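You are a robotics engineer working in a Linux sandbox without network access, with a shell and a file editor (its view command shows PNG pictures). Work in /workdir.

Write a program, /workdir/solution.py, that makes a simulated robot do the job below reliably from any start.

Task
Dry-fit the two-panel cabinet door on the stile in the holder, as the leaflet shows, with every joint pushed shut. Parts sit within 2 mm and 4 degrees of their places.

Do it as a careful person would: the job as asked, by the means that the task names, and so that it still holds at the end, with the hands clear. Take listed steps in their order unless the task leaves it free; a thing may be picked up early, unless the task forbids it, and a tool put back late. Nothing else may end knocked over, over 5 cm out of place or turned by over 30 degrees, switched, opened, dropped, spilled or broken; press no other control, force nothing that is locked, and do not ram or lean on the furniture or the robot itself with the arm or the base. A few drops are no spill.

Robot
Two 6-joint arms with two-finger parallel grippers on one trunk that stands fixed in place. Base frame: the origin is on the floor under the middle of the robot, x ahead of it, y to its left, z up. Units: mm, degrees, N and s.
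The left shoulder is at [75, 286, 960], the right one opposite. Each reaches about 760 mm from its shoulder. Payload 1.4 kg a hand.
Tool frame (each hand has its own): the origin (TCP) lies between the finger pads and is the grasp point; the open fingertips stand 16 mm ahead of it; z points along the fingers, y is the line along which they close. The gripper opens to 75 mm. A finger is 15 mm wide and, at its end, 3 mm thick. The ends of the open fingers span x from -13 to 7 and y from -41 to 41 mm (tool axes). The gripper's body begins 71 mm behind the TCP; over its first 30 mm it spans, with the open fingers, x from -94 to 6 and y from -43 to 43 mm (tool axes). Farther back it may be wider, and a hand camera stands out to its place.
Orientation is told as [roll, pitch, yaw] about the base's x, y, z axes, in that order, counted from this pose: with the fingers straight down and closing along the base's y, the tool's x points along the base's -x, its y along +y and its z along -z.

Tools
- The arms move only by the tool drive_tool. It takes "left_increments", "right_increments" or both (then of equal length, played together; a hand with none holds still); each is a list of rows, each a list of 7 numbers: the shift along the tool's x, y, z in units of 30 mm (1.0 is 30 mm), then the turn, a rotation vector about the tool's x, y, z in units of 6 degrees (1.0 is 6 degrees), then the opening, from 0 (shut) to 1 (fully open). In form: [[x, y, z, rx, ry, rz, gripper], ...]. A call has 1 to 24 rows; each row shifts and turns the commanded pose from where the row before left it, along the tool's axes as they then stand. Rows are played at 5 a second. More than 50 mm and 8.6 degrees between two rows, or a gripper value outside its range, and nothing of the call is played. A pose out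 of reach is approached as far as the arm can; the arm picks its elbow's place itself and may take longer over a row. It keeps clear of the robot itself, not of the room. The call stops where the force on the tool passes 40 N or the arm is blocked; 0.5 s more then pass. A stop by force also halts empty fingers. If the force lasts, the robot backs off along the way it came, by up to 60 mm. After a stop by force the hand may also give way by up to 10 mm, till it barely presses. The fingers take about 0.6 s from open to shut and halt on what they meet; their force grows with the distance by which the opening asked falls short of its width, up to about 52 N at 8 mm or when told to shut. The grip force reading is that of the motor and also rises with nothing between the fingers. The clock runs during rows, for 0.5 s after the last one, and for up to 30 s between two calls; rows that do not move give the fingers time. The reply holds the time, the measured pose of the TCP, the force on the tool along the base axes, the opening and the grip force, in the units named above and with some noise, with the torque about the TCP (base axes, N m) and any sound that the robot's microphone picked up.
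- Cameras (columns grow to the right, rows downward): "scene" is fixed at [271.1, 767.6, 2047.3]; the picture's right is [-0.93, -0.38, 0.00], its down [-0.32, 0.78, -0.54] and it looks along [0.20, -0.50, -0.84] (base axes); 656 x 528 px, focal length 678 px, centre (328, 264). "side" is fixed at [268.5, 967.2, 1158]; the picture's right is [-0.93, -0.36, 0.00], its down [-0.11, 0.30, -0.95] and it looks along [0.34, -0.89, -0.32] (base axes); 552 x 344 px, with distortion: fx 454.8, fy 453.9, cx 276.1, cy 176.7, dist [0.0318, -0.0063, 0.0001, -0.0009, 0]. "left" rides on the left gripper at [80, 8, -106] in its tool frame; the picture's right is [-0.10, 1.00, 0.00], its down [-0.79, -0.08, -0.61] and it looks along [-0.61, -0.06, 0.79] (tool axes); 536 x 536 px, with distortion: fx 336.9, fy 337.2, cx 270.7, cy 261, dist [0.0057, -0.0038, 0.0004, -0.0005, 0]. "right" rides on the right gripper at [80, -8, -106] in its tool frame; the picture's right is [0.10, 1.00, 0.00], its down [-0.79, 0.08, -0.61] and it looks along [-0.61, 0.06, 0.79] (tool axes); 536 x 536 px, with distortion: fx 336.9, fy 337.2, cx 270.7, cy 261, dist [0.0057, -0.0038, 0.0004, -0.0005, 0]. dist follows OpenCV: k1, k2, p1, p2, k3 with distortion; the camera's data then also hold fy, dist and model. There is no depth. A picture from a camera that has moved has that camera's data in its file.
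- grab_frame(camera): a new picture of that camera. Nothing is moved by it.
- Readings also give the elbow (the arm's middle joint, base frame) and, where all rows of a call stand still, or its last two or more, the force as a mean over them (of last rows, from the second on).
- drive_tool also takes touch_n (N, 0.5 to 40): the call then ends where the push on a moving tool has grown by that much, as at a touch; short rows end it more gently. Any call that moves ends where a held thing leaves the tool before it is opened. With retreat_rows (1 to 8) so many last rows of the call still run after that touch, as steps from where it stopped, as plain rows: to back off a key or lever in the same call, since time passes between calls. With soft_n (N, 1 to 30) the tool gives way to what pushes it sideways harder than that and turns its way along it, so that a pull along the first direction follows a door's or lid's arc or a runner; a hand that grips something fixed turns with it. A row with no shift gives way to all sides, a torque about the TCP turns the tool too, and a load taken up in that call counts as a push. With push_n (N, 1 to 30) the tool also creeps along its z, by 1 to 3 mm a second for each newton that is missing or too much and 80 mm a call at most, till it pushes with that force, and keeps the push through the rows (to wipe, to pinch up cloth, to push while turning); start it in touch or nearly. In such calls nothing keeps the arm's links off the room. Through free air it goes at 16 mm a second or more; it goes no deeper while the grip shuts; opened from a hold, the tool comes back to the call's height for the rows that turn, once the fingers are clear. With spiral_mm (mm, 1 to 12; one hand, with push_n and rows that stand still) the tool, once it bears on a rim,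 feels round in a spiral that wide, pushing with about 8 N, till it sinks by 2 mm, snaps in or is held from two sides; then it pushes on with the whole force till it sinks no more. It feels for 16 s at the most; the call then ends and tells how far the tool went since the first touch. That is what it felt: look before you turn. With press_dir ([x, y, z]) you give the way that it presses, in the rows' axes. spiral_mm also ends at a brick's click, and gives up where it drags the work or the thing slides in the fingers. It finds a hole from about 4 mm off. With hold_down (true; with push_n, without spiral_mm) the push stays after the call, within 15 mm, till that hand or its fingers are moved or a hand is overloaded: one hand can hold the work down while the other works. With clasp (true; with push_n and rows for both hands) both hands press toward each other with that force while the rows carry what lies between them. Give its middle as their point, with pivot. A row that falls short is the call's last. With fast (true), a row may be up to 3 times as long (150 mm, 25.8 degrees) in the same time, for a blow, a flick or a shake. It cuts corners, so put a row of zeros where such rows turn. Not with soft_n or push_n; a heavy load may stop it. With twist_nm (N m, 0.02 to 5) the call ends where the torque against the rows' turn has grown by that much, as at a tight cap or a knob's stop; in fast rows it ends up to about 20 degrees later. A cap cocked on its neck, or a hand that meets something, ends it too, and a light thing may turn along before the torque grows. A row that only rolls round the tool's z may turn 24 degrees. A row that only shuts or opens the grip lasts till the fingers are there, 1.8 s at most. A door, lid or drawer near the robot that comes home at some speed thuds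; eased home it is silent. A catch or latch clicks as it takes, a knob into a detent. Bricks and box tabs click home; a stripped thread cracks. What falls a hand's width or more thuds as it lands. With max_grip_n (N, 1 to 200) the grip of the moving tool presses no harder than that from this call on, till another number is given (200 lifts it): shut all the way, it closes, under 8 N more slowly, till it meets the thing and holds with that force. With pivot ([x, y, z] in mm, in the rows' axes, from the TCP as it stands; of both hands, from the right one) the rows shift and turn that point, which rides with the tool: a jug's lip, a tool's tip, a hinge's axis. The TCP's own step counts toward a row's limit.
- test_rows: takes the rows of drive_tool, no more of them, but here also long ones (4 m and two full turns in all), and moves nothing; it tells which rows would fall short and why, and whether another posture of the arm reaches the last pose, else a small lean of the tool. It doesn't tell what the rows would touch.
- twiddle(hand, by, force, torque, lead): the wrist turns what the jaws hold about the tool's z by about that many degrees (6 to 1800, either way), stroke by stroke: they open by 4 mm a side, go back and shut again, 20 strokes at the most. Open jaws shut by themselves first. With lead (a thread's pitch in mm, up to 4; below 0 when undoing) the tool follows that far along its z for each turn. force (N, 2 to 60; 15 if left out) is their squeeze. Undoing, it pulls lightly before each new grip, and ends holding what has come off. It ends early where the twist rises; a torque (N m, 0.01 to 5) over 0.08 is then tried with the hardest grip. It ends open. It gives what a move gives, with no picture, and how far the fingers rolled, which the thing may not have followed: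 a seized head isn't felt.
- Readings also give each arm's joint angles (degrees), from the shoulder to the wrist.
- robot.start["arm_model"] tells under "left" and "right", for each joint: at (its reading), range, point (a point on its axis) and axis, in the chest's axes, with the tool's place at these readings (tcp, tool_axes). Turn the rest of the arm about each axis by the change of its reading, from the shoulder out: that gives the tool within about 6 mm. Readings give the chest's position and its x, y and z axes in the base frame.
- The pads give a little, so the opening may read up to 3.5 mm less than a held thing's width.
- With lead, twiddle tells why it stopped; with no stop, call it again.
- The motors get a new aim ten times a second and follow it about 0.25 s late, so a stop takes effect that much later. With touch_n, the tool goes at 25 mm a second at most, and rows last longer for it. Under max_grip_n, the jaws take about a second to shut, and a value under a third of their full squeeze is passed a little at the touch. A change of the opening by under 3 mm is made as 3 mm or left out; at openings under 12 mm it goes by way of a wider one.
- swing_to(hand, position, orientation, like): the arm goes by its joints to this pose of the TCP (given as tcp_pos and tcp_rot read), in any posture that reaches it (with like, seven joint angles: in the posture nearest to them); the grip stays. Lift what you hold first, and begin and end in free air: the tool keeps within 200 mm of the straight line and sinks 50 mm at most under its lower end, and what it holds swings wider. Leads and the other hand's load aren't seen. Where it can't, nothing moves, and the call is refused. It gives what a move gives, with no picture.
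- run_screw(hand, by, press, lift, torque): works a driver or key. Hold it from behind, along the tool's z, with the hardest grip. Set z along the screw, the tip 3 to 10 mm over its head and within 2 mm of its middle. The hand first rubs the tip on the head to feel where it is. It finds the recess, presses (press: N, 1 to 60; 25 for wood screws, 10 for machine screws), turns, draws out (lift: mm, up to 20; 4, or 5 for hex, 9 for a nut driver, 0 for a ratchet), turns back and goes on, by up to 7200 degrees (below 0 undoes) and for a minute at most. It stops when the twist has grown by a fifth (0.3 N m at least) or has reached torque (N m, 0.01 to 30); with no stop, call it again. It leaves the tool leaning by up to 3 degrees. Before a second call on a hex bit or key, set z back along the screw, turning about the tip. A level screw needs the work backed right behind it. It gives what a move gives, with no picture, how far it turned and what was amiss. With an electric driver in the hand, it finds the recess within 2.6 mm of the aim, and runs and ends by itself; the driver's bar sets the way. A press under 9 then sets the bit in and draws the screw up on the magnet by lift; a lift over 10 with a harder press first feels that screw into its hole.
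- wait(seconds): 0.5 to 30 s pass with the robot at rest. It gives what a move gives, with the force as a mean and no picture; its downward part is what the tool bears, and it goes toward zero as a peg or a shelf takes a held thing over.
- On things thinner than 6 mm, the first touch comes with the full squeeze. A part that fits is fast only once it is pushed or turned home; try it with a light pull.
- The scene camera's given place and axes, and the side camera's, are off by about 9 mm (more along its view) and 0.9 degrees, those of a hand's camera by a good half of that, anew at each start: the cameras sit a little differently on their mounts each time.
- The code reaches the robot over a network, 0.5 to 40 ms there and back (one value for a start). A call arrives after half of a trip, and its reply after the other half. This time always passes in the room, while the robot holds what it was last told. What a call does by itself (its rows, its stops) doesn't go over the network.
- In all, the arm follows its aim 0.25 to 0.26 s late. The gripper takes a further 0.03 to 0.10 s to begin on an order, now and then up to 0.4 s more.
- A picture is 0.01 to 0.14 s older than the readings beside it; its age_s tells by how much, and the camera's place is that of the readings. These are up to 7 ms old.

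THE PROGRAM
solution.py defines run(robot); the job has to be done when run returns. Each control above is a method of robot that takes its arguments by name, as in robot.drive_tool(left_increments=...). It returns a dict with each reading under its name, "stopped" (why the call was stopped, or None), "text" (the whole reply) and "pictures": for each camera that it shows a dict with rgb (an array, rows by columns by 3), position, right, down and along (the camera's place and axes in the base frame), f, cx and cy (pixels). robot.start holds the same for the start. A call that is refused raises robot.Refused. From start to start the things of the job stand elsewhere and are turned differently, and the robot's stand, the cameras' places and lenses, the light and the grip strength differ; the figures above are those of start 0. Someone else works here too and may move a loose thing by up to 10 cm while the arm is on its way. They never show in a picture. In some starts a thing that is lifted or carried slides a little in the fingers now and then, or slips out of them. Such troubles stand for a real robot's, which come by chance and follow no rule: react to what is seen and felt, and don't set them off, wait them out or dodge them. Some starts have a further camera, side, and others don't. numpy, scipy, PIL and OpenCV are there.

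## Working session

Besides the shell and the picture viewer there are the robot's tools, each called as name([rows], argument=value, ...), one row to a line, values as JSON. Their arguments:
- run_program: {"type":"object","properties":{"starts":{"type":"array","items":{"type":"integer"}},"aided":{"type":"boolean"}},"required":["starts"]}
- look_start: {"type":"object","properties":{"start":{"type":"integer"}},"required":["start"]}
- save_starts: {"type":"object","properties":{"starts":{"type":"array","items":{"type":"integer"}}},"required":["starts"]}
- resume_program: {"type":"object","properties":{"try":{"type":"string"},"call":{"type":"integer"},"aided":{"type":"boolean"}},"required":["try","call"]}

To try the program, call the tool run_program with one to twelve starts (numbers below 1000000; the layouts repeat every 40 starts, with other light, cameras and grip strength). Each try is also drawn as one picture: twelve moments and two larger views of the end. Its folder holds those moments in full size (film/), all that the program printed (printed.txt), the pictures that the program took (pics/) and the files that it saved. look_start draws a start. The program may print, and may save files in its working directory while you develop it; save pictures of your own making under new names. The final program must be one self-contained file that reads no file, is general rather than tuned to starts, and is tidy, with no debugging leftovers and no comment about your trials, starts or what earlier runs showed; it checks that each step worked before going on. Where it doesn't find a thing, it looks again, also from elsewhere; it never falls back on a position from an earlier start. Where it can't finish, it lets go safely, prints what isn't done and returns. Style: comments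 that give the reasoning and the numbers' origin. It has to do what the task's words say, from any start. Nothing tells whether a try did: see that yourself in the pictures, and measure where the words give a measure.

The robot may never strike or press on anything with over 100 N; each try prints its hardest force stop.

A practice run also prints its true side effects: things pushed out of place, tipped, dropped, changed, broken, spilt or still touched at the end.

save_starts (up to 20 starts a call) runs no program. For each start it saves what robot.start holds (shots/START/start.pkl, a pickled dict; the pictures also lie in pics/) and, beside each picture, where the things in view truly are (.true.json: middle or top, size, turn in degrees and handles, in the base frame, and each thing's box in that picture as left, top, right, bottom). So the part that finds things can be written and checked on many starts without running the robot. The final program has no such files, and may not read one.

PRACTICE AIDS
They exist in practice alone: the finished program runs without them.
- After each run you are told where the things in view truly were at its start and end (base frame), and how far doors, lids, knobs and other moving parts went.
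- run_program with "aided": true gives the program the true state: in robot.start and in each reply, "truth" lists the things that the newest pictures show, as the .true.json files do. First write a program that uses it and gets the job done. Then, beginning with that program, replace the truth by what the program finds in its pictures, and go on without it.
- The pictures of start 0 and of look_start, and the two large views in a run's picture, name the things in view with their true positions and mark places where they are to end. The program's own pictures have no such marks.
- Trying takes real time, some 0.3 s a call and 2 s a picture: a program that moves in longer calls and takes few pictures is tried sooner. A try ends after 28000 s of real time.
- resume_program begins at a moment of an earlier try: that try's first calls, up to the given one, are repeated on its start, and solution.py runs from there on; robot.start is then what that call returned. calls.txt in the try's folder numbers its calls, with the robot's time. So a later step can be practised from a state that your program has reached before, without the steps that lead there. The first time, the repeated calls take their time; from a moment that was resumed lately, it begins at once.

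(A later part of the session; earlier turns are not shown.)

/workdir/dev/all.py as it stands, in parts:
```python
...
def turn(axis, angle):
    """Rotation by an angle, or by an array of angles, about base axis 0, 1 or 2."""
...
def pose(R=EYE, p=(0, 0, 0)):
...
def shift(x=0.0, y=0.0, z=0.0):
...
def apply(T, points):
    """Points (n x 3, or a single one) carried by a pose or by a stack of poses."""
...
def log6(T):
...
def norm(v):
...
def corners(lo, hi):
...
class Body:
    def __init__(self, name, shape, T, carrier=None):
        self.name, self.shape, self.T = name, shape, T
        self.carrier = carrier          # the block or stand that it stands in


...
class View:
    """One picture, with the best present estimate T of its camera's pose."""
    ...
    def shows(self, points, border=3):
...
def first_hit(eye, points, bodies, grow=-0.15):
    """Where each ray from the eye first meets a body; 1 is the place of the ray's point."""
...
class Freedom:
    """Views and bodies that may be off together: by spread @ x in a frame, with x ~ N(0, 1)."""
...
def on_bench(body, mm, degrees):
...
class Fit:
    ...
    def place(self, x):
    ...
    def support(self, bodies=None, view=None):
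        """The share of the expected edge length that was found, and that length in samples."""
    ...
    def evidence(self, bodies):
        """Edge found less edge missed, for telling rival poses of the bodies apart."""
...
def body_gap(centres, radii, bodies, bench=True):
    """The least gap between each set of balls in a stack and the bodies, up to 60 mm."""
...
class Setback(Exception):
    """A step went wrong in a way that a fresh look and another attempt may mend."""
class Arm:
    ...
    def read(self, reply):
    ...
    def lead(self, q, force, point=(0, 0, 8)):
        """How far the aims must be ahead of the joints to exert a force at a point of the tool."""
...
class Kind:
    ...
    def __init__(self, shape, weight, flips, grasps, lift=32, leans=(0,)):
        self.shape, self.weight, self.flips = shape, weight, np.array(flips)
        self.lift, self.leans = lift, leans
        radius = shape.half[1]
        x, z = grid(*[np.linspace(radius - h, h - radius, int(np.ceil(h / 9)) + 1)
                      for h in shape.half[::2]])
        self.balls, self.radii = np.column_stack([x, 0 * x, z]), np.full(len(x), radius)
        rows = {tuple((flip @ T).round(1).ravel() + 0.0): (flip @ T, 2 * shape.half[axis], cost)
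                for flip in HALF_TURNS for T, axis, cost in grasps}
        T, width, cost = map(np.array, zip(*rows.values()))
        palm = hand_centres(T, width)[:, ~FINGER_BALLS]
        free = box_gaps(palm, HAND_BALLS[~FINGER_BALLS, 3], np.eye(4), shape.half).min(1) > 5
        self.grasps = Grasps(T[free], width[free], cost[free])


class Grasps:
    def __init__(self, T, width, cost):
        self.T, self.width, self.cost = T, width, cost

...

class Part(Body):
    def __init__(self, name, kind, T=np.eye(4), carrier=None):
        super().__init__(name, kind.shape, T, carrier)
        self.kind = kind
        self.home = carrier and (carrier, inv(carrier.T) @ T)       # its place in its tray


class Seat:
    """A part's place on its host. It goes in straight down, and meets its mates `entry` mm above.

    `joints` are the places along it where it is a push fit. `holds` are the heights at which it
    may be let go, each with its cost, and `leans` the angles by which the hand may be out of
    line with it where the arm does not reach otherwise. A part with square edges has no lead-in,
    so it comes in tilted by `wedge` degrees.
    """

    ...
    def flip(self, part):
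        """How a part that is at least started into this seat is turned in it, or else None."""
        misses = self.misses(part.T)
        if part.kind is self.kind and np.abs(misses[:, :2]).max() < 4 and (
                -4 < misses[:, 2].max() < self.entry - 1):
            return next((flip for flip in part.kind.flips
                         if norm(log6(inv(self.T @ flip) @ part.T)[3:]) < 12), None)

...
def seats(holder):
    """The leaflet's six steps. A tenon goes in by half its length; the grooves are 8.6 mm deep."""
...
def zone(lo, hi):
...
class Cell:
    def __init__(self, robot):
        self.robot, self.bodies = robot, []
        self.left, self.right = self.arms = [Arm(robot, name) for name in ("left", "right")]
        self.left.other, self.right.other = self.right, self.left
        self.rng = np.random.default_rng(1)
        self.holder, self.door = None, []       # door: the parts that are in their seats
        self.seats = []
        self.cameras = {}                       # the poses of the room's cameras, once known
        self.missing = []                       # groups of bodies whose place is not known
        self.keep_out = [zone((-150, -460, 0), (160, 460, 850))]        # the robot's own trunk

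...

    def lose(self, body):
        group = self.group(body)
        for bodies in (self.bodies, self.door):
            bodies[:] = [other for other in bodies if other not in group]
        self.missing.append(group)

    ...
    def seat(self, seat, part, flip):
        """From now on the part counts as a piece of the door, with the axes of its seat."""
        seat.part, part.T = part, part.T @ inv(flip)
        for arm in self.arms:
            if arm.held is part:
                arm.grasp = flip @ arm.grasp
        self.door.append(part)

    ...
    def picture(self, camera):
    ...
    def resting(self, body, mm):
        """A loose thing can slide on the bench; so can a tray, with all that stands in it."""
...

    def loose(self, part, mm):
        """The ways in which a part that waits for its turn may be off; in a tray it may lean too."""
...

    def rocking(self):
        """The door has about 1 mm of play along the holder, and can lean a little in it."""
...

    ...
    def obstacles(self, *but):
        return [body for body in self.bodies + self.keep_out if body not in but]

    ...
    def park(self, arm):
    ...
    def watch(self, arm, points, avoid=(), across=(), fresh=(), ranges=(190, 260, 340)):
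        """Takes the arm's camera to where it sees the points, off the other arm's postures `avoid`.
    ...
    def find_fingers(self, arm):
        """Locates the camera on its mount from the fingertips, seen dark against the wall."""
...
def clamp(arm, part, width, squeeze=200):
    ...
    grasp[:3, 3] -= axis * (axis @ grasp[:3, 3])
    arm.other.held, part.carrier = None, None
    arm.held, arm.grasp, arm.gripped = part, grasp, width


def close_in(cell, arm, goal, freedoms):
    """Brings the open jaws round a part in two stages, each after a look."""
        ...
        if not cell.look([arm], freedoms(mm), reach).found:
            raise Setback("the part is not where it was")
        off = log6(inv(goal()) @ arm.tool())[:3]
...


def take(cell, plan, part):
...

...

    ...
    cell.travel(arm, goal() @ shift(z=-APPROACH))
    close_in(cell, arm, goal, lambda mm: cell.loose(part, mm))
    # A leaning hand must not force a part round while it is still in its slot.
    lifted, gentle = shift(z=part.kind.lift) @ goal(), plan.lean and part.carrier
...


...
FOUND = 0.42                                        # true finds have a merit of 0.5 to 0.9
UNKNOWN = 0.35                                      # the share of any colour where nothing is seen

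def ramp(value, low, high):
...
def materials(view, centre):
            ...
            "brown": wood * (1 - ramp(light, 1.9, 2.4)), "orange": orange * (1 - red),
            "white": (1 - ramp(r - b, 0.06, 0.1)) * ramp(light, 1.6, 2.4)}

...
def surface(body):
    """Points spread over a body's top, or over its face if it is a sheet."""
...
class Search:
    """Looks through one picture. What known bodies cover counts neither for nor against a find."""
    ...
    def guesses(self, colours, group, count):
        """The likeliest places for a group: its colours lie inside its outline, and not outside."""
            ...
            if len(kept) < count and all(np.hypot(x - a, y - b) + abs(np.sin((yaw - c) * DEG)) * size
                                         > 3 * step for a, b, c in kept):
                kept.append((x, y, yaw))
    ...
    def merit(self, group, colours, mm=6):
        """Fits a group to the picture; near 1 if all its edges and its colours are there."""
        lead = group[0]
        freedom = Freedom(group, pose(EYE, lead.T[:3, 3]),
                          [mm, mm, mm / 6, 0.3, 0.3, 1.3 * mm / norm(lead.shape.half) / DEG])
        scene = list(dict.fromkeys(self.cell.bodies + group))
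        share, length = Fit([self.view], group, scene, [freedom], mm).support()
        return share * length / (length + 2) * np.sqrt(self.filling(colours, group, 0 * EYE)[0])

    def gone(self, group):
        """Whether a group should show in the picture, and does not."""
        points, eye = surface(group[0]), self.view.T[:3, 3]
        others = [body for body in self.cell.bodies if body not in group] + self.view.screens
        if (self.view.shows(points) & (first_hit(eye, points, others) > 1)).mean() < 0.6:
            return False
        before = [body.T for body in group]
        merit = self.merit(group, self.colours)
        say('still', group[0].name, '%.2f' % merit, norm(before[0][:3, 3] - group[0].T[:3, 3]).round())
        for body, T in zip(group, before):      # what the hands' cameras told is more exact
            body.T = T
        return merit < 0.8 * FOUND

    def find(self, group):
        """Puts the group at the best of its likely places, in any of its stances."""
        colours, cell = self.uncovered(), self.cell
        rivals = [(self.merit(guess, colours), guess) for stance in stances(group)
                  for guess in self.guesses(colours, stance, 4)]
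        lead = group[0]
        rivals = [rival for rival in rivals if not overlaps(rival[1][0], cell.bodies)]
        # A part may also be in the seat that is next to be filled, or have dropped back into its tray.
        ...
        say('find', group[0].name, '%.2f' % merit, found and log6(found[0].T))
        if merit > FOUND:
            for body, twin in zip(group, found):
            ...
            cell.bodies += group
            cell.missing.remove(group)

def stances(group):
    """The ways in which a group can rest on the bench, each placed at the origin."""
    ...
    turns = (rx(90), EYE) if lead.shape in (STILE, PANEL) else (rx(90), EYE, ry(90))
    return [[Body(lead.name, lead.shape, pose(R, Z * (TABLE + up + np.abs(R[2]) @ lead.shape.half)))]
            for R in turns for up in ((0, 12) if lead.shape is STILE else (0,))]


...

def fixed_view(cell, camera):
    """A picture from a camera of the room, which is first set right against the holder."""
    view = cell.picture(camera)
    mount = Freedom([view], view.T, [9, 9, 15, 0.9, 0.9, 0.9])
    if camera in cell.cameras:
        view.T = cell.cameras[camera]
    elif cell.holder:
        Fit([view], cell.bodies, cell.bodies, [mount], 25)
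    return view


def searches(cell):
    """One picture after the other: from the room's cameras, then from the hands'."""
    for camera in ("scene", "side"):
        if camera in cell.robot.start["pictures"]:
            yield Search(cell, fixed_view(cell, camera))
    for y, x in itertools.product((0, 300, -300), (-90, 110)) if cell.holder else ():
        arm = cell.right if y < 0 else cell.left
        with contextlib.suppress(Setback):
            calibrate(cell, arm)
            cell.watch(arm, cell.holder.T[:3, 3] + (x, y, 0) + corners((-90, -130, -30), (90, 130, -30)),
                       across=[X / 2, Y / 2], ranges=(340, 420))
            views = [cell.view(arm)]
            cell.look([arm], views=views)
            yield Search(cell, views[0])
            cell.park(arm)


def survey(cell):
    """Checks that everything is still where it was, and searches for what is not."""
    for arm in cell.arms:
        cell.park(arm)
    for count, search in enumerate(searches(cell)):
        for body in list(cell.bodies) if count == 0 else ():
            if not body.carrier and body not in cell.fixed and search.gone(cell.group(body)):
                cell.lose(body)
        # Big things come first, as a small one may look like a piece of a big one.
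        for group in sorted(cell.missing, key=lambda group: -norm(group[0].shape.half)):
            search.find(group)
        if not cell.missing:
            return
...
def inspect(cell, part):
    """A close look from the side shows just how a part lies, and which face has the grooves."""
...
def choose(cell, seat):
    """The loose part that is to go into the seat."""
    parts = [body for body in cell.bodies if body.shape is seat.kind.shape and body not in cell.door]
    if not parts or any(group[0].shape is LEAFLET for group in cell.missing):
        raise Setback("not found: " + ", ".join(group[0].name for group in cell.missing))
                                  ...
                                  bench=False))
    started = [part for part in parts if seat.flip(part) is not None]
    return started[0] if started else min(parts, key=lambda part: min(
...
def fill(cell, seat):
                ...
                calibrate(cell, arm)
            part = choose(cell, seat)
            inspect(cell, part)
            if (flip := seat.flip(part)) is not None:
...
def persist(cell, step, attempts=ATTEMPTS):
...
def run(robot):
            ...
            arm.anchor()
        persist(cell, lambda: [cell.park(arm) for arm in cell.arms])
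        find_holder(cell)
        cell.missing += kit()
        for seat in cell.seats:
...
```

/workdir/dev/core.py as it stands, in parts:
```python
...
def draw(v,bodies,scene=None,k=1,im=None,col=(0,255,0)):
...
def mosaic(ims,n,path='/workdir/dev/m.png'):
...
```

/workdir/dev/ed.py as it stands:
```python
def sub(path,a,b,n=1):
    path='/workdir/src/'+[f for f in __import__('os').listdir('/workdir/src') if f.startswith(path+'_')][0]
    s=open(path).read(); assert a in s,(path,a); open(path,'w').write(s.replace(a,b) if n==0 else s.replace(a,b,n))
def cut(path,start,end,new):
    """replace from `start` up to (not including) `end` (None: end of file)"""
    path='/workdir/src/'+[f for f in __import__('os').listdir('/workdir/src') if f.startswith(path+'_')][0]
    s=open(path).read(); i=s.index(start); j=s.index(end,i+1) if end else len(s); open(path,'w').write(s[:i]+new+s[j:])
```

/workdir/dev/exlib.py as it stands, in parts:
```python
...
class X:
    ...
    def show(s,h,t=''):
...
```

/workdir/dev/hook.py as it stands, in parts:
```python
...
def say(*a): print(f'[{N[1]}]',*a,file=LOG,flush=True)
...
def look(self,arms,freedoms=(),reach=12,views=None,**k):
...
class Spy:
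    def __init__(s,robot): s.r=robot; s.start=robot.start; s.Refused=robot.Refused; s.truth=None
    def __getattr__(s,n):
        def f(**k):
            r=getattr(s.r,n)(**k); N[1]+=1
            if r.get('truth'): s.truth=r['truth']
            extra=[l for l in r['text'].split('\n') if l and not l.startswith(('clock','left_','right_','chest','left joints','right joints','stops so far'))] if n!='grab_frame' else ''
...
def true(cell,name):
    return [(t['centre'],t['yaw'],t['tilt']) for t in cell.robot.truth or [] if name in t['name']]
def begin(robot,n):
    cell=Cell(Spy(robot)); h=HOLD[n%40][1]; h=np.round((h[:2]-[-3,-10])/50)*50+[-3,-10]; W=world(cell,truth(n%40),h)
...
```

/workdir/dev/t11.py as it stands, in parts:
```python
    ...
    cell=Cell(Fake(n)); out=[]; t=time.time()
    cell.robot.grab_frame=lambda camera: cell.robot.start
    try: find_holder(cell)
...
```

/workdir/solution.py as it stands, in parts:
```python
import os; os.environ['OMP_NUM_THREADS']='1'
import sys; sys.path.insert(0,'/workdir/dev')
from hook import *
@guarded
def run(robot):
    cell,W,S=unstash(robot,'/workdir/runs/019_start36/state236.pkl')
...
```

```bash
cd /workdir/dev; OMP_NUM_THREADS=1 python3 t11.py 29 15 34 37
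```

```text
29 H0.08 H0.70 L0.67 S0.47 S0.60 B0.72 S0.55 R0.64 R0.85 R0.68 ['panel:23', 'panel:23', 'stile:41', 'stile:18', 'rail:16', 'rail:17', 'stand:20', 'block:22', 'rail:18'] 20s
15 H0.37 H0.43 L0.56 S0.85 S0.75 B0.61 S0.57 R0.69 R0.92 R0.85 ['panel:10', 'panel:11', 'stile:11', 'rail:24', 'rail:28', 'rail:26'] 20s
34 H0.67 L0.22 S0.96 S0.95 B0.63 S0.37 R0.53 R0.57 R0.54 ['panel:999', 'panel:999', 'rail:163', 'rail:165'] 19s
37 H0.49 L0.07 S0.96 S0.85 B0.86 S0.60 R0.70 R0.67 R0.56 [] 18s
```

View /workdir/dev/m.png

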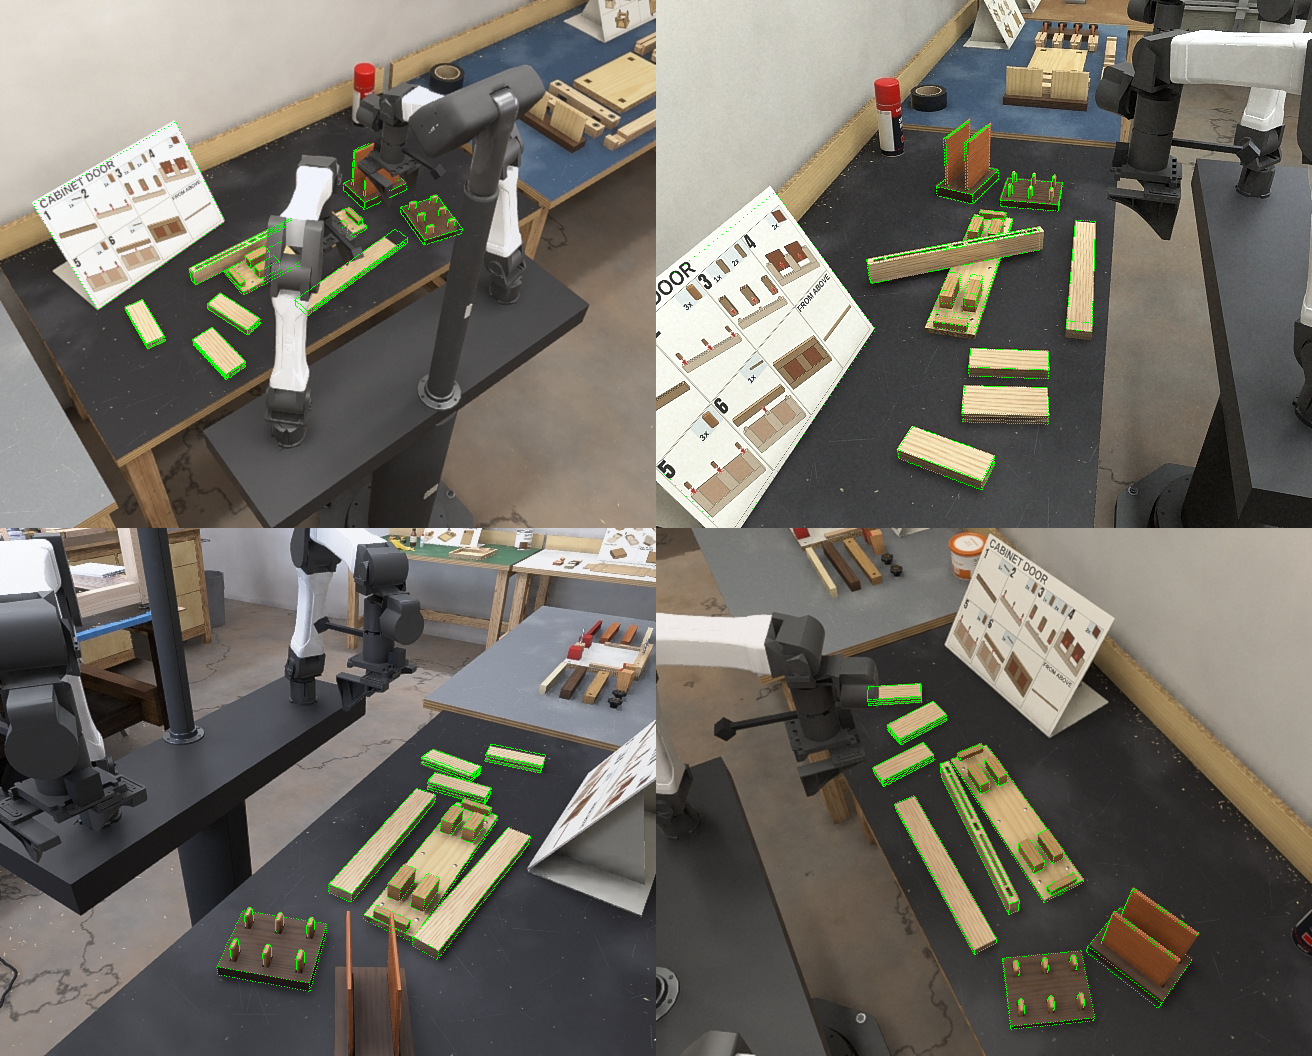

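```bash
cd /workdir && PYTHONPATH=dev python3 - <<'E'
from ed import *
sub('b','''        self.carrier = carrier ''','''        self.examined = False           # whether a hand's camera has seen it where it is now
        self.carrier = carrier ''')
sub('k','''"white": (1 - ramp(r - b, 0.06, 0.1))''','''"white": (1 - ramp(r - b, 0.1, 0.16))''')
cut('g','    def loose(self, part, mm):','    def rocking(','''    def loose(self, body, mm):
        """As above; besides, a part in a tray has some play in it, and a panel may lean."""
        return [self.resting(body, mm)] + [
            Freedom([part], part.T @ shift(z=-part.shape.half[2]), [1, 0.3, 0.3, 2, 0.3, 0.3])
            for part in self.group(body)[1:] if part is body or part.shape is PANEL]

''')
sub('g','''        for bodies in (self.bodies, self.door):''','''        group[0].examined = False
        for bodies in (self.bodies, self.door):''')
sub('g','''        return [body for body in self.bodies + self.keep_out if body not in but]''','''        """While something tall is missing, all the room that it might take up is kept out of."""
        unseen = any(group[-1].shape in (LEAFLET, PANEL) and not group[-1].name == "panel" or len(group) > 1
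                     and group[-1].shape is PANEL for group in self.missing)
        return [body for body in self.bodies + self.keep_out + self.unseen * unseen if body not in but]''')
sub('g','''any(group[-1].shape in (LEAFLET, PANEL) and not group[-1].name == "panel" or len(group) > 1
                     and group[-1].shape is PANEL for group in self.missing)''','''any(body.shape is LEAFLET or body.shape is PANEL and body.carrier
                     for group in self.missing for body in group)''')
sub('g','''        self.seats = []
''','''        self.seats, self.unseen = [], []
''')
cut('k','    def gone(self, group):','    def find(','''    def gone(self, group):
        """Whether a group should show in the picture, and does not."""
        points, eye = surface(group[0]), self.view.T[:3, 3]
        others = [body for body in self.cell.bodies if body not in group] + self.view.screens
        if (self.view.shows(points) & (first_hit(eye, points, others) > 1)).mean() < 0.6:
            return False
        before = [body.T for body in group]
        merit = self.merit(group, self.colours, 5 if group[0].examined else 12)
        moved = norm(before[0][:3, 3] - group[0].T[:3, 3])
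        if merit < 0.5 or moved > 4: say('still', group[0].name, '%.2f' % merit, moved.round())
        if group[0].examined and moved < 8:     # what the hands' cameras told is more exact
            for body, T in zip(group, before):
                body.T = T
        else:
            group[0].examined = False
        return merit < 0.7 * FOUND

''')
sub('k','def find(self, group):','def find(self, group, least=FOUND):')
sub('k','if merit > FOUND:','if merit > least:')
sub('k','''    return [[Body(lead.name, lead.shape, pose(R, Z * (TABLE + up + np.abs(R[2]) @ lead.shape.half)))]
            for R in turns for up in ((0, 12) if lead.shape is STILE else (0,))]
''','''    return [[Body(lead.name, lead.shape, T)] for R in turns for T in at_rest(lead.shape, pose(R))]


def at_rest(shape, T):
    """The pose set down on the bench, and on the holder's plate."""
    height = TABLE + np.abs(T[2, :3]) @ shape.half
    return [shift(z=height + up - T[2, 3]) @ T for up in (0, 12)[:1 + (shape is STILE)]]
''')
cut('k','def fixed_view(',None,'''def fixed_view(cell, camera):
    """A picture from a camera of the room, which is first set right against what is well known."""
    view = cell.picture(camera)
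    known = [body for body in cell.bodies if (body.carrier or body).examined]
    share = 0.5 if camera in cell.cameras else 1.0
    view.T = cell.cameras.get(camera, view.T)
    if known:
        fit = Fit([view], known, cell.bodies, [Freedom([view], view.T, share * MOUNTING)], 25 * share)
        if fit.support()[0] < 0.4:
            fit.place(0 * fit.x)
    cell.cameras[camera] = view.T
    return view


def searches(cell):
    """One picture after the other: from the room's cameras, then from the hands'."""
    for camera in ("scene", "side"):
        if camera in cell.robot.start["pictures"]:
            yield Search(cell, fixed_view(cell, camera))
    patches = ((200, 300), (-90, 300), (110, 0), (-90, 0), (-90, -330), (150, -330))
    for x, y in patches if cell.holder else ():
        arm = cell.right if y < 0 else cell.left
        with contextlib.suppress(Setback):
            cell.park(arm.other)
            calibrate(cell, arm)
            points = cell.holder.T[:3, 3] + (x, y, 0) + corners((-90, -130, -30), (90, 130, -30))
            cell.watch(arm, points, across=[X / 2, Y / 2], ranges=(340, 420, 500))
            views = [cell.view(arm)]
            cell.look([arm], views=views)
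            yield Search(cell, views[0])


def survey(cell):
    """Checks that everything is still where it was, and searches for what is not."""
    for arm in cell.arms:
        cell.park(arm)
    for count, search in enumerate(searches(cell)):
        for body in cell.leaders() if count == 0 else ():
            if search.gone(cell.group(body)):
                cell.lose(body)
        # Big things come first, as a small one may look like a piece of a big one.
        for group in sorted(cell.missing, key=lambda group: -norm(group[0].shape.half)):
            search.find(group)
        if not cell.missing:
            break
    needed = [group[0].name for group in cell.missing if group[-1].shape not in (BLOCK, STAND)]
    if needed:
        raise Setback("not found: " + ", ".join(needed))
    for arm in cell.arms:
        calibrate(cell, arm)
    for body in sorted(cell.leaders(), key=lambda body: body.T[1, 3]):
        if not body.examined:
            examine(cell, body)


def find_holder(cell):
    """All else is measured from the holder, so an error in its place does no harm."""
    holder = Body("holder", HOLDER, shift(z=TABLE + 34.5))
    cell.missing.append([holder])
    for arm in cell.arms:
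        cell.park(arm)
    for search in searches(cell):
        search.find([holder], 0.75 * FOUND)
        if holder in cell.bodies:
            break
    else:
        cell.missing.clear()
        raise Setback("the holder is not found")
    view = search.view
    Fit([view], [holder], [holder], [on_bench(holder, 30, 3), Freedom([view], view.T, MOUNTING)], 6)
    cell.holder, cell.seats, holder.examined = holder, seats(holder), True
    # Other people's benches adjoin on both sides, and odds and ends stand along the back.
    x, y, _ = holder.T[:3, 3]
    cell.keep_out += [zone((x - 300, y + side * 650, 0), (x + 500, y + side * 1400, 930))
                      for side in (-1, 1)] + [zone((x + 300, y - 650, 0), (x + 900, y + 650, 1500))]
    cell.unseen = [zone((x + 40, y - 650, 0), (x + 300, y + 650, 1010)),
                   zone((x - 100, y - 650, 0), (x + 300, y + 650, 890))]


def calibrate(cell, arm):
    """Learns where the arm's camera and fingers truly are, from five views of the holder."""
    postures = []
    while len(arm.sightings) < 5:
        cell.park(arm.other)
        if not arm.sightings and not postures:
            cell.find_fingers(arm)
        if len(postures) == 10:
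            raise Setback(f"the {arm.name} camera does not find the holder")
        cell.watch(arm, apply(cell.holder.T, np.outer((-150, -50, 50, 150), X)), fresh=postures,
                   ranges=(190, 260, 340, 420))
        postures.append(arm.q)
        cell.look([arm], [], 30 if arm.sightings else 70)


def rivals(cell, part):
    """All the ways in which a part that was seen from afar may truly lie, with their freedoms."""
    axis = part.shape.half.argmax()
    kinds = (NARROW_KIND, WIDE_KIND) if part.name == "rail" else (part.kind,)
    start = part.T
    for kind, roll in itertools.product(kinds, range(0, 360, 30)):
        rolled = start @ pose(turn(axis, roll))
        if roll < 180 or kind in (STILE_KIND, NARROW_KIND):
            for T in at_rest(kind.shape, rolled) if roll % 90 == 0 else ():
                part.kind, part.T = kind, T
                yield cell.resting(part, 5), 1.0
            # It may also be propped up on something, which is less likely.
            part.kind, part.T = kind, rolled
            yield Freedom([part], rolled, [5, 5, 5, *(3 + 6 * EYE[axis])]), 0.93


def examine(cell, body):
    """A close look from the side shows just how a thing lies, and which face has the grooves."""
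    group, postures, single = cell.group(body), [], isinstance(body, Part)
    arms = sorted(cell.arms, key=lambda arm: -arm.side * (body.T[1, 3] - cell.holder.T[1, 3]))
    for arm in (arms[0], arms[0], arms[1], arms[0]):
        cell.park(arm.other)
        try:
            cell.watch(arm, np.vstack([apply(b.T, b.shape.vertices) for b in group]), fresh=postures,
                       across=[body.T[:3, body.shape.half.argmax()] * single, Z / 2],
                       ranges=(190, 260, 340, 420))
        except Setback:
            continue
        postures.append(arm.q)
        views = [cell.view(arm)]
        cell.look([arm], views=views)
        fit = Fit(views, group, cell.bodies, cell.loose(body, 12), 45)
        share, clear = fit.support()[0], True
        if single:
            results = []
            for freedom, likelihood in rivals(cell, body):
                trial = Fit(views, group, cell.bodies, [freedom], 14)
                results.append((trial.evidence(group) * likelihood, trial.support()[0], body.kind, body.T))
            evidence, share, body.kind, body.T = max(results, key=lambda result: result[0])
            margin = min(evidence - e for e, _, kind, T in results
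                         if kind is not body.kind or kind.flip_between(T, body.T, 40) is None)
            clear = margin > 0.02 * evidence + 1
            say('   ', 'ev %.0f margin %.1f' % (evidence, margin), body.shape.half)
        say('examine', body.name, arm.name, 'share %.2f' % share, log6(body.T)); show(views, group, cell.bodies)
        if share > 0.6 and clear:
            body.examined = True
            return
        if share <= 0.6:
            fit.place(0 * fit.x)
    cell.lose(body)
    raise Setback(f"the {body.name} is not seen clearly")
''')
sub('k','''UNKNOWN = 0.35 ''','''MOUNTING = np.array([9, 9, 15, 0.9, 0.9, 0.9])       # how far a room's camera is off its data
UNKNOWN = 0.35 ''')
sub('k','cell.missing.remove(group)','cell.missing[:] = [other for other in cell.missing if other[0] is not lead]')
sub('g','''    def lose(self, body):''','''    def leaders(self):
        return [body for body in self.bodies if not body.carrier and body not in self.fixed]

    def lose(self, body):''')
cut('f','class Part(Body):','class Seat:','''class Part(Body):
    shape = property(lambda self: self.kind.shape)      # a closer look may change a rail's kind

    def __init__(self, name, kind, T=np.eye(4), carrier=None):
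        self.name, self.kind, self.T, self.carrier, self.examined = name, kind, T, carrier, False
        self.home = carrier and (carrier, inv(carrier.T) @ T)       # its place in its tray


''')
sub('f','''        self.grasps = Grasps(T[free], width[free], cost[free])
''','''        self.grasps = Grasps(T[free], width[free], cost[free])

    def flip_between(self, a, b, within):
        """The flip that turns pose a into pose b, to within so many degrees, or None."""
        return next((flip for flip in self.flips if norm(log6(inv(a @ flip) @ b)[3:]) < within), None)
''')
sub('f','''            return next((flip for flip in part.kind.flips
                         if norm(log6(inv(self.T @ flip) @ part.T)[3:]) < 12), None)''','''            return self.kind.flip_between(self.T, part.T, 12)''')
sub('i','''    arm.other.held, part.carrier = None, None
''','''    arm.other.held, part.carrier, part.examined = None, None, False
''')
sub('g','''        seat.part, part.T = part, part.T @ inv(flip)
''','''        seat.part, part.T, part.examined = part, part.T @ inv(flip), True
''')
cut('l','    if not parts or any(','    started = [','''    if not parts:
        raise Setback(f"there is nothing to make the {seat.name} of")
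    if seat.kind is STILE_KIND:
        # A stile on or behind the holder must go first: later it could not be got at.
        return max(parts, key=lambda part: apply(part.T, STILE.vertices)[:, 0].max()
                   - 3 * body_gap(apply(part.T, STILE_KIND.balls), STILE_KIND.radii, [cell.holder],
                                  bench=False))
''')
sub('l','''            for arm in cell.arms:
                calibrate(cell, arm)
            part = choose(cell, seat)
            inspect(cell, part)
''','''            part = choose(cell, seat)
''')
sub('l','''        persist(cell, lambda: [cell.park(arm) for arm in cell.arms])
        find_holder(cell)
''','''        persist(cell, functools.partial(find_holder, cell), 3)
''')
sub('i','''            raise Setback("the part is not where it was")''','''            raise Setback("the part is not where it was")''')
sub('i','''    close_in(cell, arm, goal, lambda mm: cell.loose(part, mm))
''','''    cell.group(part)[0].examined = False        # until the close look has borne it out
    close_in(cell, arm, goal, lambda mm: cell.loose(part, mm))
    cell.group(part)[0].examined = True
''')
E
python3 - <<'E'
s=open('/workdir/dev/hook.py').read()
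i=s.index('def begin(')
s=s[:i]+'''def show(views,bodies,scene):
    N[0]+=1; mosaic([draw(v,bodies,scene,2,col=(0,0,255)) for v in views],1,f'L{N[0]:03d}.jpg'); say(f'show L{N[0]:03d}')
core.show=show
_fv=core.fixed_view
def fixed_view(cell,camera):
    v=_fv(cell,camera); return v
_survey=core.survey
def survey(cell):
    try: _survey(cell)
    finally:
        if cell.robot.last.get('scene'):
            v=View(cell.robot.last['scene']); v.T=cell.cameras['scene']; show([v],cell.bodies,cell.bodies)
core.survey=survey
_drive=core.drive_home
def drive_home(cell,seat):
    _drive(cell,seat)
    say('true',[t for t in true(cell,seat.part.name) if norm(np.array(t[0])-seat.T[:3,3])<45])
core.drive_home=drive_home
def go(robot):
    import traceback
    core.print=lambda *a: (say('PRINT',*a), print(*a) if 'setback' not in a[0] else 0)
    t=time.time()
    try: core.run(Spy(robot))
    except Exception: say(traceback.format_exc()[-1500:]); print('EXC')
    print('calls',N[1],'%.0fs'%(time.time()-t))
'''
s=s.replace("s.truth=None\n","s.truth=None; s.last={}\n").replace("            if r.get('truth')","""            if n=='grab_frame' and k['camera'] in ('scene','side'):
                if k['camera'] not in s.last: pickle.dump(r['pictures'][k['camera']],open(k['camera']+'.pkl','wb'))
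                s.last.update(r['pictures'])
            if r.get('truth')""")
open('/workdir/dev/hook.py','w').write(s)
open('/workdir/solution.py','w').write('''import os; os.environ['OMP_NUM_THREADS']='1'
import sys; sys.path.insert(0,'/workdir/dev')
from hook import go
def run(robot): go(robot)
''')
E
cd dev; sed -i "s/    cell.robot.grab_frame=/    cell.park=lambda a:0; cell.robot.grab_frame=/" t11.py; OMP_NUM_THREADS=1 python3 t11.py 15 37 39
```

```text
15 H0.37 L0.72 S0.94 S0.80 B0.76 S0.62 R0.71 R0.95 R0.87 ['panel:32', 'panel:32', 'stile:33', 'stile:33', 'rail:34', 'rail:32', 'block:33', 'rail:33'] 21s
37 H0.49 L0.75 S0.96 S0.85 B0.87 S0.60 R0.70 R0.67 R0.56 ['rail:27'] 20s
39 H0.68 L0.73 S0.63 S0.65 B0.66 S0.54 R0.76 R0.77 R0.73 [] 18s
```

```bash
cd /workdir && PYTHONPATH=dev python3 - <<'E'
from ed import *
sub('k','''        rivals = [(self.merit(guess, colours), guess) for stance in stances(group)
                  for guess in self.guesses(colours, stance, 4)]
        lead = group[0]
''','''        lead = group[0]
        rivals = [(self.merit(guess, colours, max(6, norm(lead.shape.half) / 12)), guess)
                  for stance in stances(group)
                  for guess in self.guesses(colours, stance, 4 if cell.holder else 12)]
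''')
sub('k','''                                         > 3 * step for''','''                                         > 2 * step for''')
sub('k','1.3 * mm / norm(lead.shape.half) / DEG]','min(mm, 9) / norm(lead.shape.half) / DEG]')
E
cd dev; OMP_NUM_THREADS=1 python3 t11.py 15 37 9 5
```

```text
15 H0.60 L0.90 S0.94 S0.80 B0.76 S0.62 R0.71 R0.95 R0.87 [] 18s
37 H0.77 L0.79 S0.96 S0.84 B0.86 S0.62 R0.69 R0.66 R0.57 ['rail:18'] 19s
9 H0.54 L0.93 S0.74 S0.47 B0.70 S0.63 R0.67 R0.87 R0.61 [] 19s
5 H0.67 L0.93 S0.96 S0.75 B0.65 S0.52 R0.74 R0.94 R0.88 ['stand:8'] 18s
```

run_program(starts=[36,12], aided=true)

```text
start 36: the program ran to its end; ended at 522 s after 174 calls; force stops 0; side effects: none; picture: runs/021_start36/film.png
truly, at the start (base frame, mm): door stile middle [488.0, -104.0, 750.0], turned -83.0 degrees; narrow rail middle [424.0, 133.0, 750.0], turned -83.0 degrees; wide rail middle [510.0, 212.0, 750.0], turned -90.0 degrees; narrow rail middle [479.0, 326.0, 750.0], turned -65.0 degrees; beech tenon middle [377.0, -353.0, 765.0], turned -86.0 degrees; beech tenon middle [381.0, -419.0, 765.0], turned -86.0 degrees; beech tenon middle [427.0, -350.0, 765.0], turned -86.0 degrees; beech tenon middle [431.0, -415.0, 765.0], turned -86.0 degrees; beech tenon middle [477.0, -346.0, 765.0], turned -86.0 degrees; beech tenon middle [481.0, -412.0, 765.0], turned -86.0 degrees; door panel middle [697.0, -314.0, 818.0], turned -77.0 degrees; door panel middle [751.0, -301.0, 818.0], turned -77.0 degrees; door stile middle [597.0, -110.0, 774.0], turned -90.0 degrees; tenon block middle [429.0, -382.0, 749.0], turned -86.0 degrees
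truly, at the end (base frame, mm): door stile middle [488.0, -104.0, 750.0], turned -83.0 degrees; narrow rail middle [424.0, 133.0, 750.0], turned -83.0 degrees; wide rail middle [510.0, 212.0, 750.0], turned -90.0 degrees; narrow rail middle [479.0, 326.0, 750.0], turned -65.0 degrees; beech tenon middle [377.0, -353.0, 765.0], turned -86.0 degrees; beech tenon middle [381.0, -419.0, 765.0], turned -86.0 degrees; beech tenon middle [427.0, -350.0, 765.0], turned -86.0 degrees; beech tenon middle [431.0, -415.0, 765.0], turned -86.0 degrees; beech tenon middle [477.0, -346.0, 765.0], turned -86.0 degrees; beech tenon middle [481.0, -412.0, 765.0], turned -86.0 degrees; door panel middle [697.0, -314.0, 818.0], turned -77.0 degrees; door panel middle [751.0, -301.0, 818.0], turned -77.0 degrees; door stile middle [597.0, -110.0, 774.0], turned -90.0 degrees
not done: lower stile, lower left tenon, lower middle tenon, lower right tenon, left rail, middle rail, right rail, left panel, right panel, upper left tenon, upper middle tenon, upper right tenon, upper stile
calls 174 308s

start 12: the program ran to its end; ended at 431 s after 166 calls; force stops 0; side effects: none; picture: runs/021_start12/film.png
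truly, at the start (base frame, mm): door stile middle [347.0, -42.0, 750.0], turned -94.0 degrees; narrow rail middle [410.0, 225.0, 750.0], turned -85.0 degrees; wide rail middle [423.0, 324.0, 750.0], turned -89.0 degrees; narrow rail middle [378.0, 446.0, 750.0], turned -97.0 degrees; beech tenon middle [375.0, -297.0, 765.0], turned -96.0 degrees; beech tenon middle [369.0, -363.0, 765.0], turned -96.0 degrees; beech tenon middle [425.0, -302.0, 765.0], turned -96.0 degrees; beech tenon middle [418.0, -368.0, 765.0], turned -96.0 degrees; beech tenon middle [475.0, -307.0, 765.0], turned -96.0 degrees; beech tenon middle [468.0, -373.0, 765.0], turned -96.0 degrees; door panel middle [579.0, -355.0, 818.0], turned -126.0 degrees; door panel middle [625.0, -388.0, 818.0], turned -126.0 degrees; door stile middle [596.0, -23.0, 774.0], turned 150.0 degrees; tenon block middle [422.0, -335.0, 749.0], turned -96.0 degrees
truly, at the end (base frame, mm): door stile middle [347.0, -42.0, 750.0], turned -94.0 degrees; narrow rail middle [410.0, 225.0, 750.0], turned -85.0 degrees; wide rail middle [423.0, 324.0, 750.0], turned -89.0 degrees; narrow rail middle [378.0, 446.0, 750.0], turned -97.0 degrees; beech tenon middle [375.0, -297.0, 765.0], turned -96.0 degrees; beech tenon middle [369.0, -363.0, 765.0], turned -96.0 degrees; beech tenon middle [425.0, -302.0, 765.0], turned -96.0 degrees; beech tenon middle [418.0, -368.0, 765.0], turned -96.0 degrees; beech tenon middle [475.0, -307.0, 765.0], turned -96.0 degrees; beech tenon middle [468.0, -373.0, 765.0], turned -96.0 degrees; door panel middle [579.0, -355.0, 818.0], turned -126.0 degrees; door panel middle [625.0, -388.0, 818.0], turned -126.0 degrees; door stile middle [596.0, -23.0, 774.0], turned 155.0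 degrees
not done: lower stile, lower left tenon, lower middle tenon, lower right tenon, left rail, middle rail, right rail, left panel, right panel, upper left tenon, upper middle tenon, upper right tenon, upper stile
calls 166 275s
```

```bash
cd /workdir; W=170 ./trc 36 | grep -v 'look L.*True' | head -50; echo; W=170 ./trc 12 | grep -v 'look L.*True' | head -50
```

```text
[6] find holder 0.53 [581. -78.9 773.4 -0. 0.1 -90.9]
[6] ===== lower stile
[7] find leaflet 0.67 [750.1 189.8 743.9 -0.1 -0.2 -91.9]
[7] find stile 0.83 [587.4 -96. 773.4 -0. 0.2 -90.3]
[7] find stile 0.73 [477.7 -89.5 750. 72.6 -63.9 -63.9]
[7] find block 0.79 [418.1 -367.4 748.9 -0. 0.1 -86.1]
[7] find stand 0.61 [714.1 -291.6 752.6 0.1 -0.1 -76.7]
[7] find rail 0.64 [501.9 225.1 749.8 69.6 -68.9 -68.8]
[7] find rail 0.88 [471.1 341. 750. 79.5 -50.2 -50.2]
[7] find rail 0.86 [414.8 147.5 750. 72.4 -64.2 -64.1]
[22] look L005 ['left'] False sup 0.29/217 cam 0.0/0.0 0.6s
[45] examine block right share 0.53 [417.5 -369.7 749.5 -0.4 0.5 -86.7]
[45] show L013
[47] examine block right share 0.54 [419.6 -369.2 749.3 -0.3 0.5 -86.4]
[47] show L015
[51] look L016 ['left'] False sup 0.30/7 cam 0.0/0.0 0.0s
[51] examine block left share 0.45 [417.9 -381. 749.2 -0.1 0.3 -87.1]
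[51] show L017
[56] examine block right share 0.49 [416.7 -365.1 749.4 -0. 0.5 -87.7]
[56] show L019
[56] show L020
[56] PRINT setback: the block is not seen clearly
[56] SETBACK the block is not seen clearly
[58] ===== lower stile
[61] find block 0.78 [418.2 -368.7 748.6 -0. 0.1 -86.2]
[63] examine block right share 0.57 [420.9 -368.6 749.3 -0.4 0.4 -86.4]
[63] show L022
[65] examine block right share 0.48 [418.6 -370. 749.2 -0.4 0.4 -86.6]
[65] show L024
[69] look L025 ['left'] False sup 0.00/5 cam 0.0/0.0 0.0s
[69] examine block left share 0.45 [417.8 -381. 749. 0.1 0.2 -85.4]
[69] show L026
[74] examine block right share 0.47 [416.9 -364.7 749.1 -0.1 0.3 -87.8]
[74] show L028
[74] show L029
[74] PRINT setback: the block is not seen clearly
[74] SETBACK the block is not seen clearly
[76] ===== lower stile
[79] find block 0.77 [418. -368.9 748.5 -0. 0.1 -86.1]
[81] examine block right share 0.55 [420.9 -368.8 749.3 -0.3 0.4 -86.4]
[81] show L031
[83] examine block right share 0.48 [418.6 -370. 749.2 -0.4 0.4 -86.6]
[83] show L033
[87] look L034 ['left'] False sup 0.00/5 cam 0.0/0.0 0.0s
[87] examine block left share 0.45 [416.9 -381.8 748.9 0.1 0.2 -85.3]
[87] show L035
[91] examine block right share 0.53 [429.5 -361.8 748.8 -0.5 0.2 -88.2]
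[91] show L037
[91] show L038
[91] PRINT setback: the block is not seen clearly

[5] find holder 0.49 [548.3 11.6 771.8 0. 0. -90.9]
[5] ===== lower stile
[6] find leaflet 0.93 [839.8 375. 746.4 0.1 0.1 -89.7]
[6] find stile 0.77 [350.7 -39.4 748.7 67.4 -72.3 -72.4]
[6] find stile 0.71 [607.6 -43.3 762.4 -0.1 0.1 -27.6]
[6] find block 0.78 [421. -329.8 748.6 0. 0. -97.1]
[6] find stand 0.66 [599.8 -373.1 752.7 0.2 -0.1 -127.]
[6] find rail 0.68 [429.3 321.9 749.8 69.7 -68.7 -68.8]
[6] find rail 0.93 [415.4 225.8 749.9 70.8 -66.8 -66.8]
[6] find rail 0.85 [386.2 444.4 749.7 65.3 -75.1 -75.1]
[43] examine stand right share 0.68 [602.4 -381.4 752.5 -0.1 -0.2 -127.4]
[43] show L013
[45] examine block right share 0.61 [419.2 -340.2 748.6 -0.1 0.3 -95.8]
[45] show L015
[47] ev 111 margin 42.4 [180. 10. 22.5]
[47] examine stile right share 0.72 [614.7 -5. 763.6 0.5 0.2 -42.6]
[47] show L017
[49] ev 219 margin 65.5 [180. 10. 22.5]
[49] examine stile right share 0.91 [347.8 -44.8 749.4 67.2 -72.3 -72.4]
[49] show L019
[54] ev 67 margin 32.8 [22.5 10. 65.]
[54] examine rail left share 0.90 [414.1 223.1 748.2 71.7 -65.6 -66.8]
[54] show L021
[56] ev 124 margin 21.7 [28. 10. 65.]
[56] examine rail left share 0.93 [426.9 322.8 749.2 69.8 -67.9 -69.]
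[56] show L023
[58] look L024 ['left'] False sup 0.00/0 cam 0.0/0.0 0.0s
[58] examine leaflet left share 0.98 [843.1 380.7 745.8 0.4 0.3 -89.5]
[58] show L025
[60] look L026 ['left'] False sup 0.00/0 cam 0.0/0.0 0.0s
[60] ev 120 margin 17.8 [22.5 10. 65.]
[60] examine rail left share 0.93 [385.4 447.4 749.1 65.4 -74.7 -74.5]
[60] show L027
[60] show L028
[60] plan 1.2 left [-39. 0. 20.1 0. 150. -0.] 10.0 (8, 0)
[64] look L029 ['left'] False sup 0.51/508 | stile 0.09/210 [0. 0. 0. 0. 0. 0.] cam 0.0/0.0 0.6s
[64] PRINT setback: the part is not where it was
[64] SETBACK the part is not where it was
[66] ===== lower stile
[69] still leaflet 0.78 5.0
[69] still stile 0.20 10.0
[69] find stile 0.71 [608.1 -45.1 762. -0.1 -0. -27.9]
[72] ev 98 margin 29.6 [180. 10. 22.5]
[72] examine stile right share 0.68 [616.1 -4. 763.4 0.6 0.1 -43.4]
[72] show L031
[72] show L032
[72] plan 1.2 left [-39. 0. 20.1 0. 150. -0.] 10.0 (8, 0)
[78] look L033 ['left'] False sup 0.50/506 | stile 0.07/209 [0. 0. 0. 0. 0. 0.] cam 0.0/0.0 0.6s
[78] PRINT setback: the part is not where it was
[78] SETBACK the part is not where it was
```

```bash
cd /workdir; cat > mo <<'E'
#!/usr/bin/env python3
# mo START n1 n2 ... [-s scale] : mosaic of look pictures of the newest run
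import sys,glob,cv2,numpy as np
a=sys.argv[1:]; s=None
if '-s' in a: s=float(a[-1]); a=a[:-2]
d=sorted(glob.glob(f'/workdir/runs/*start{a[0]}'))[-1] if '_' not in a[0] else '/workdir/runs/'+a[0]
ims=[cv2.imread(f'{d}/L{int(n):03d}.jpg') for n in a[1:]]
s=s or (1 if len(ims)==1 else .65)
ims=[cv2.resize(i,None,fx=s,fy=s,interpolation=cv2.INTER_AREA) for i in ims]
h=max(i.shape[0] for i in ims); w=max(i.shape[1] for i in ims)
ims=[np.pad(i,((0,h-i.shape[0]),(0,w-i.shape[1]),(0,0))) for i in ims]; n=min(2,len(ims))
while len(ims)%n: ims.append(0*ims[0])
cv2.imwrite('/workdir/dev/m.png',np.vstack([np.hstack(ims[i:i+n]) for i in range(0,len(ims),n)]))
E
chmod +x mo; ./mo 36 13 15; cp dev/m.png dev/m2.png; ./mo 12 17 28
```

```text
(no output)
```

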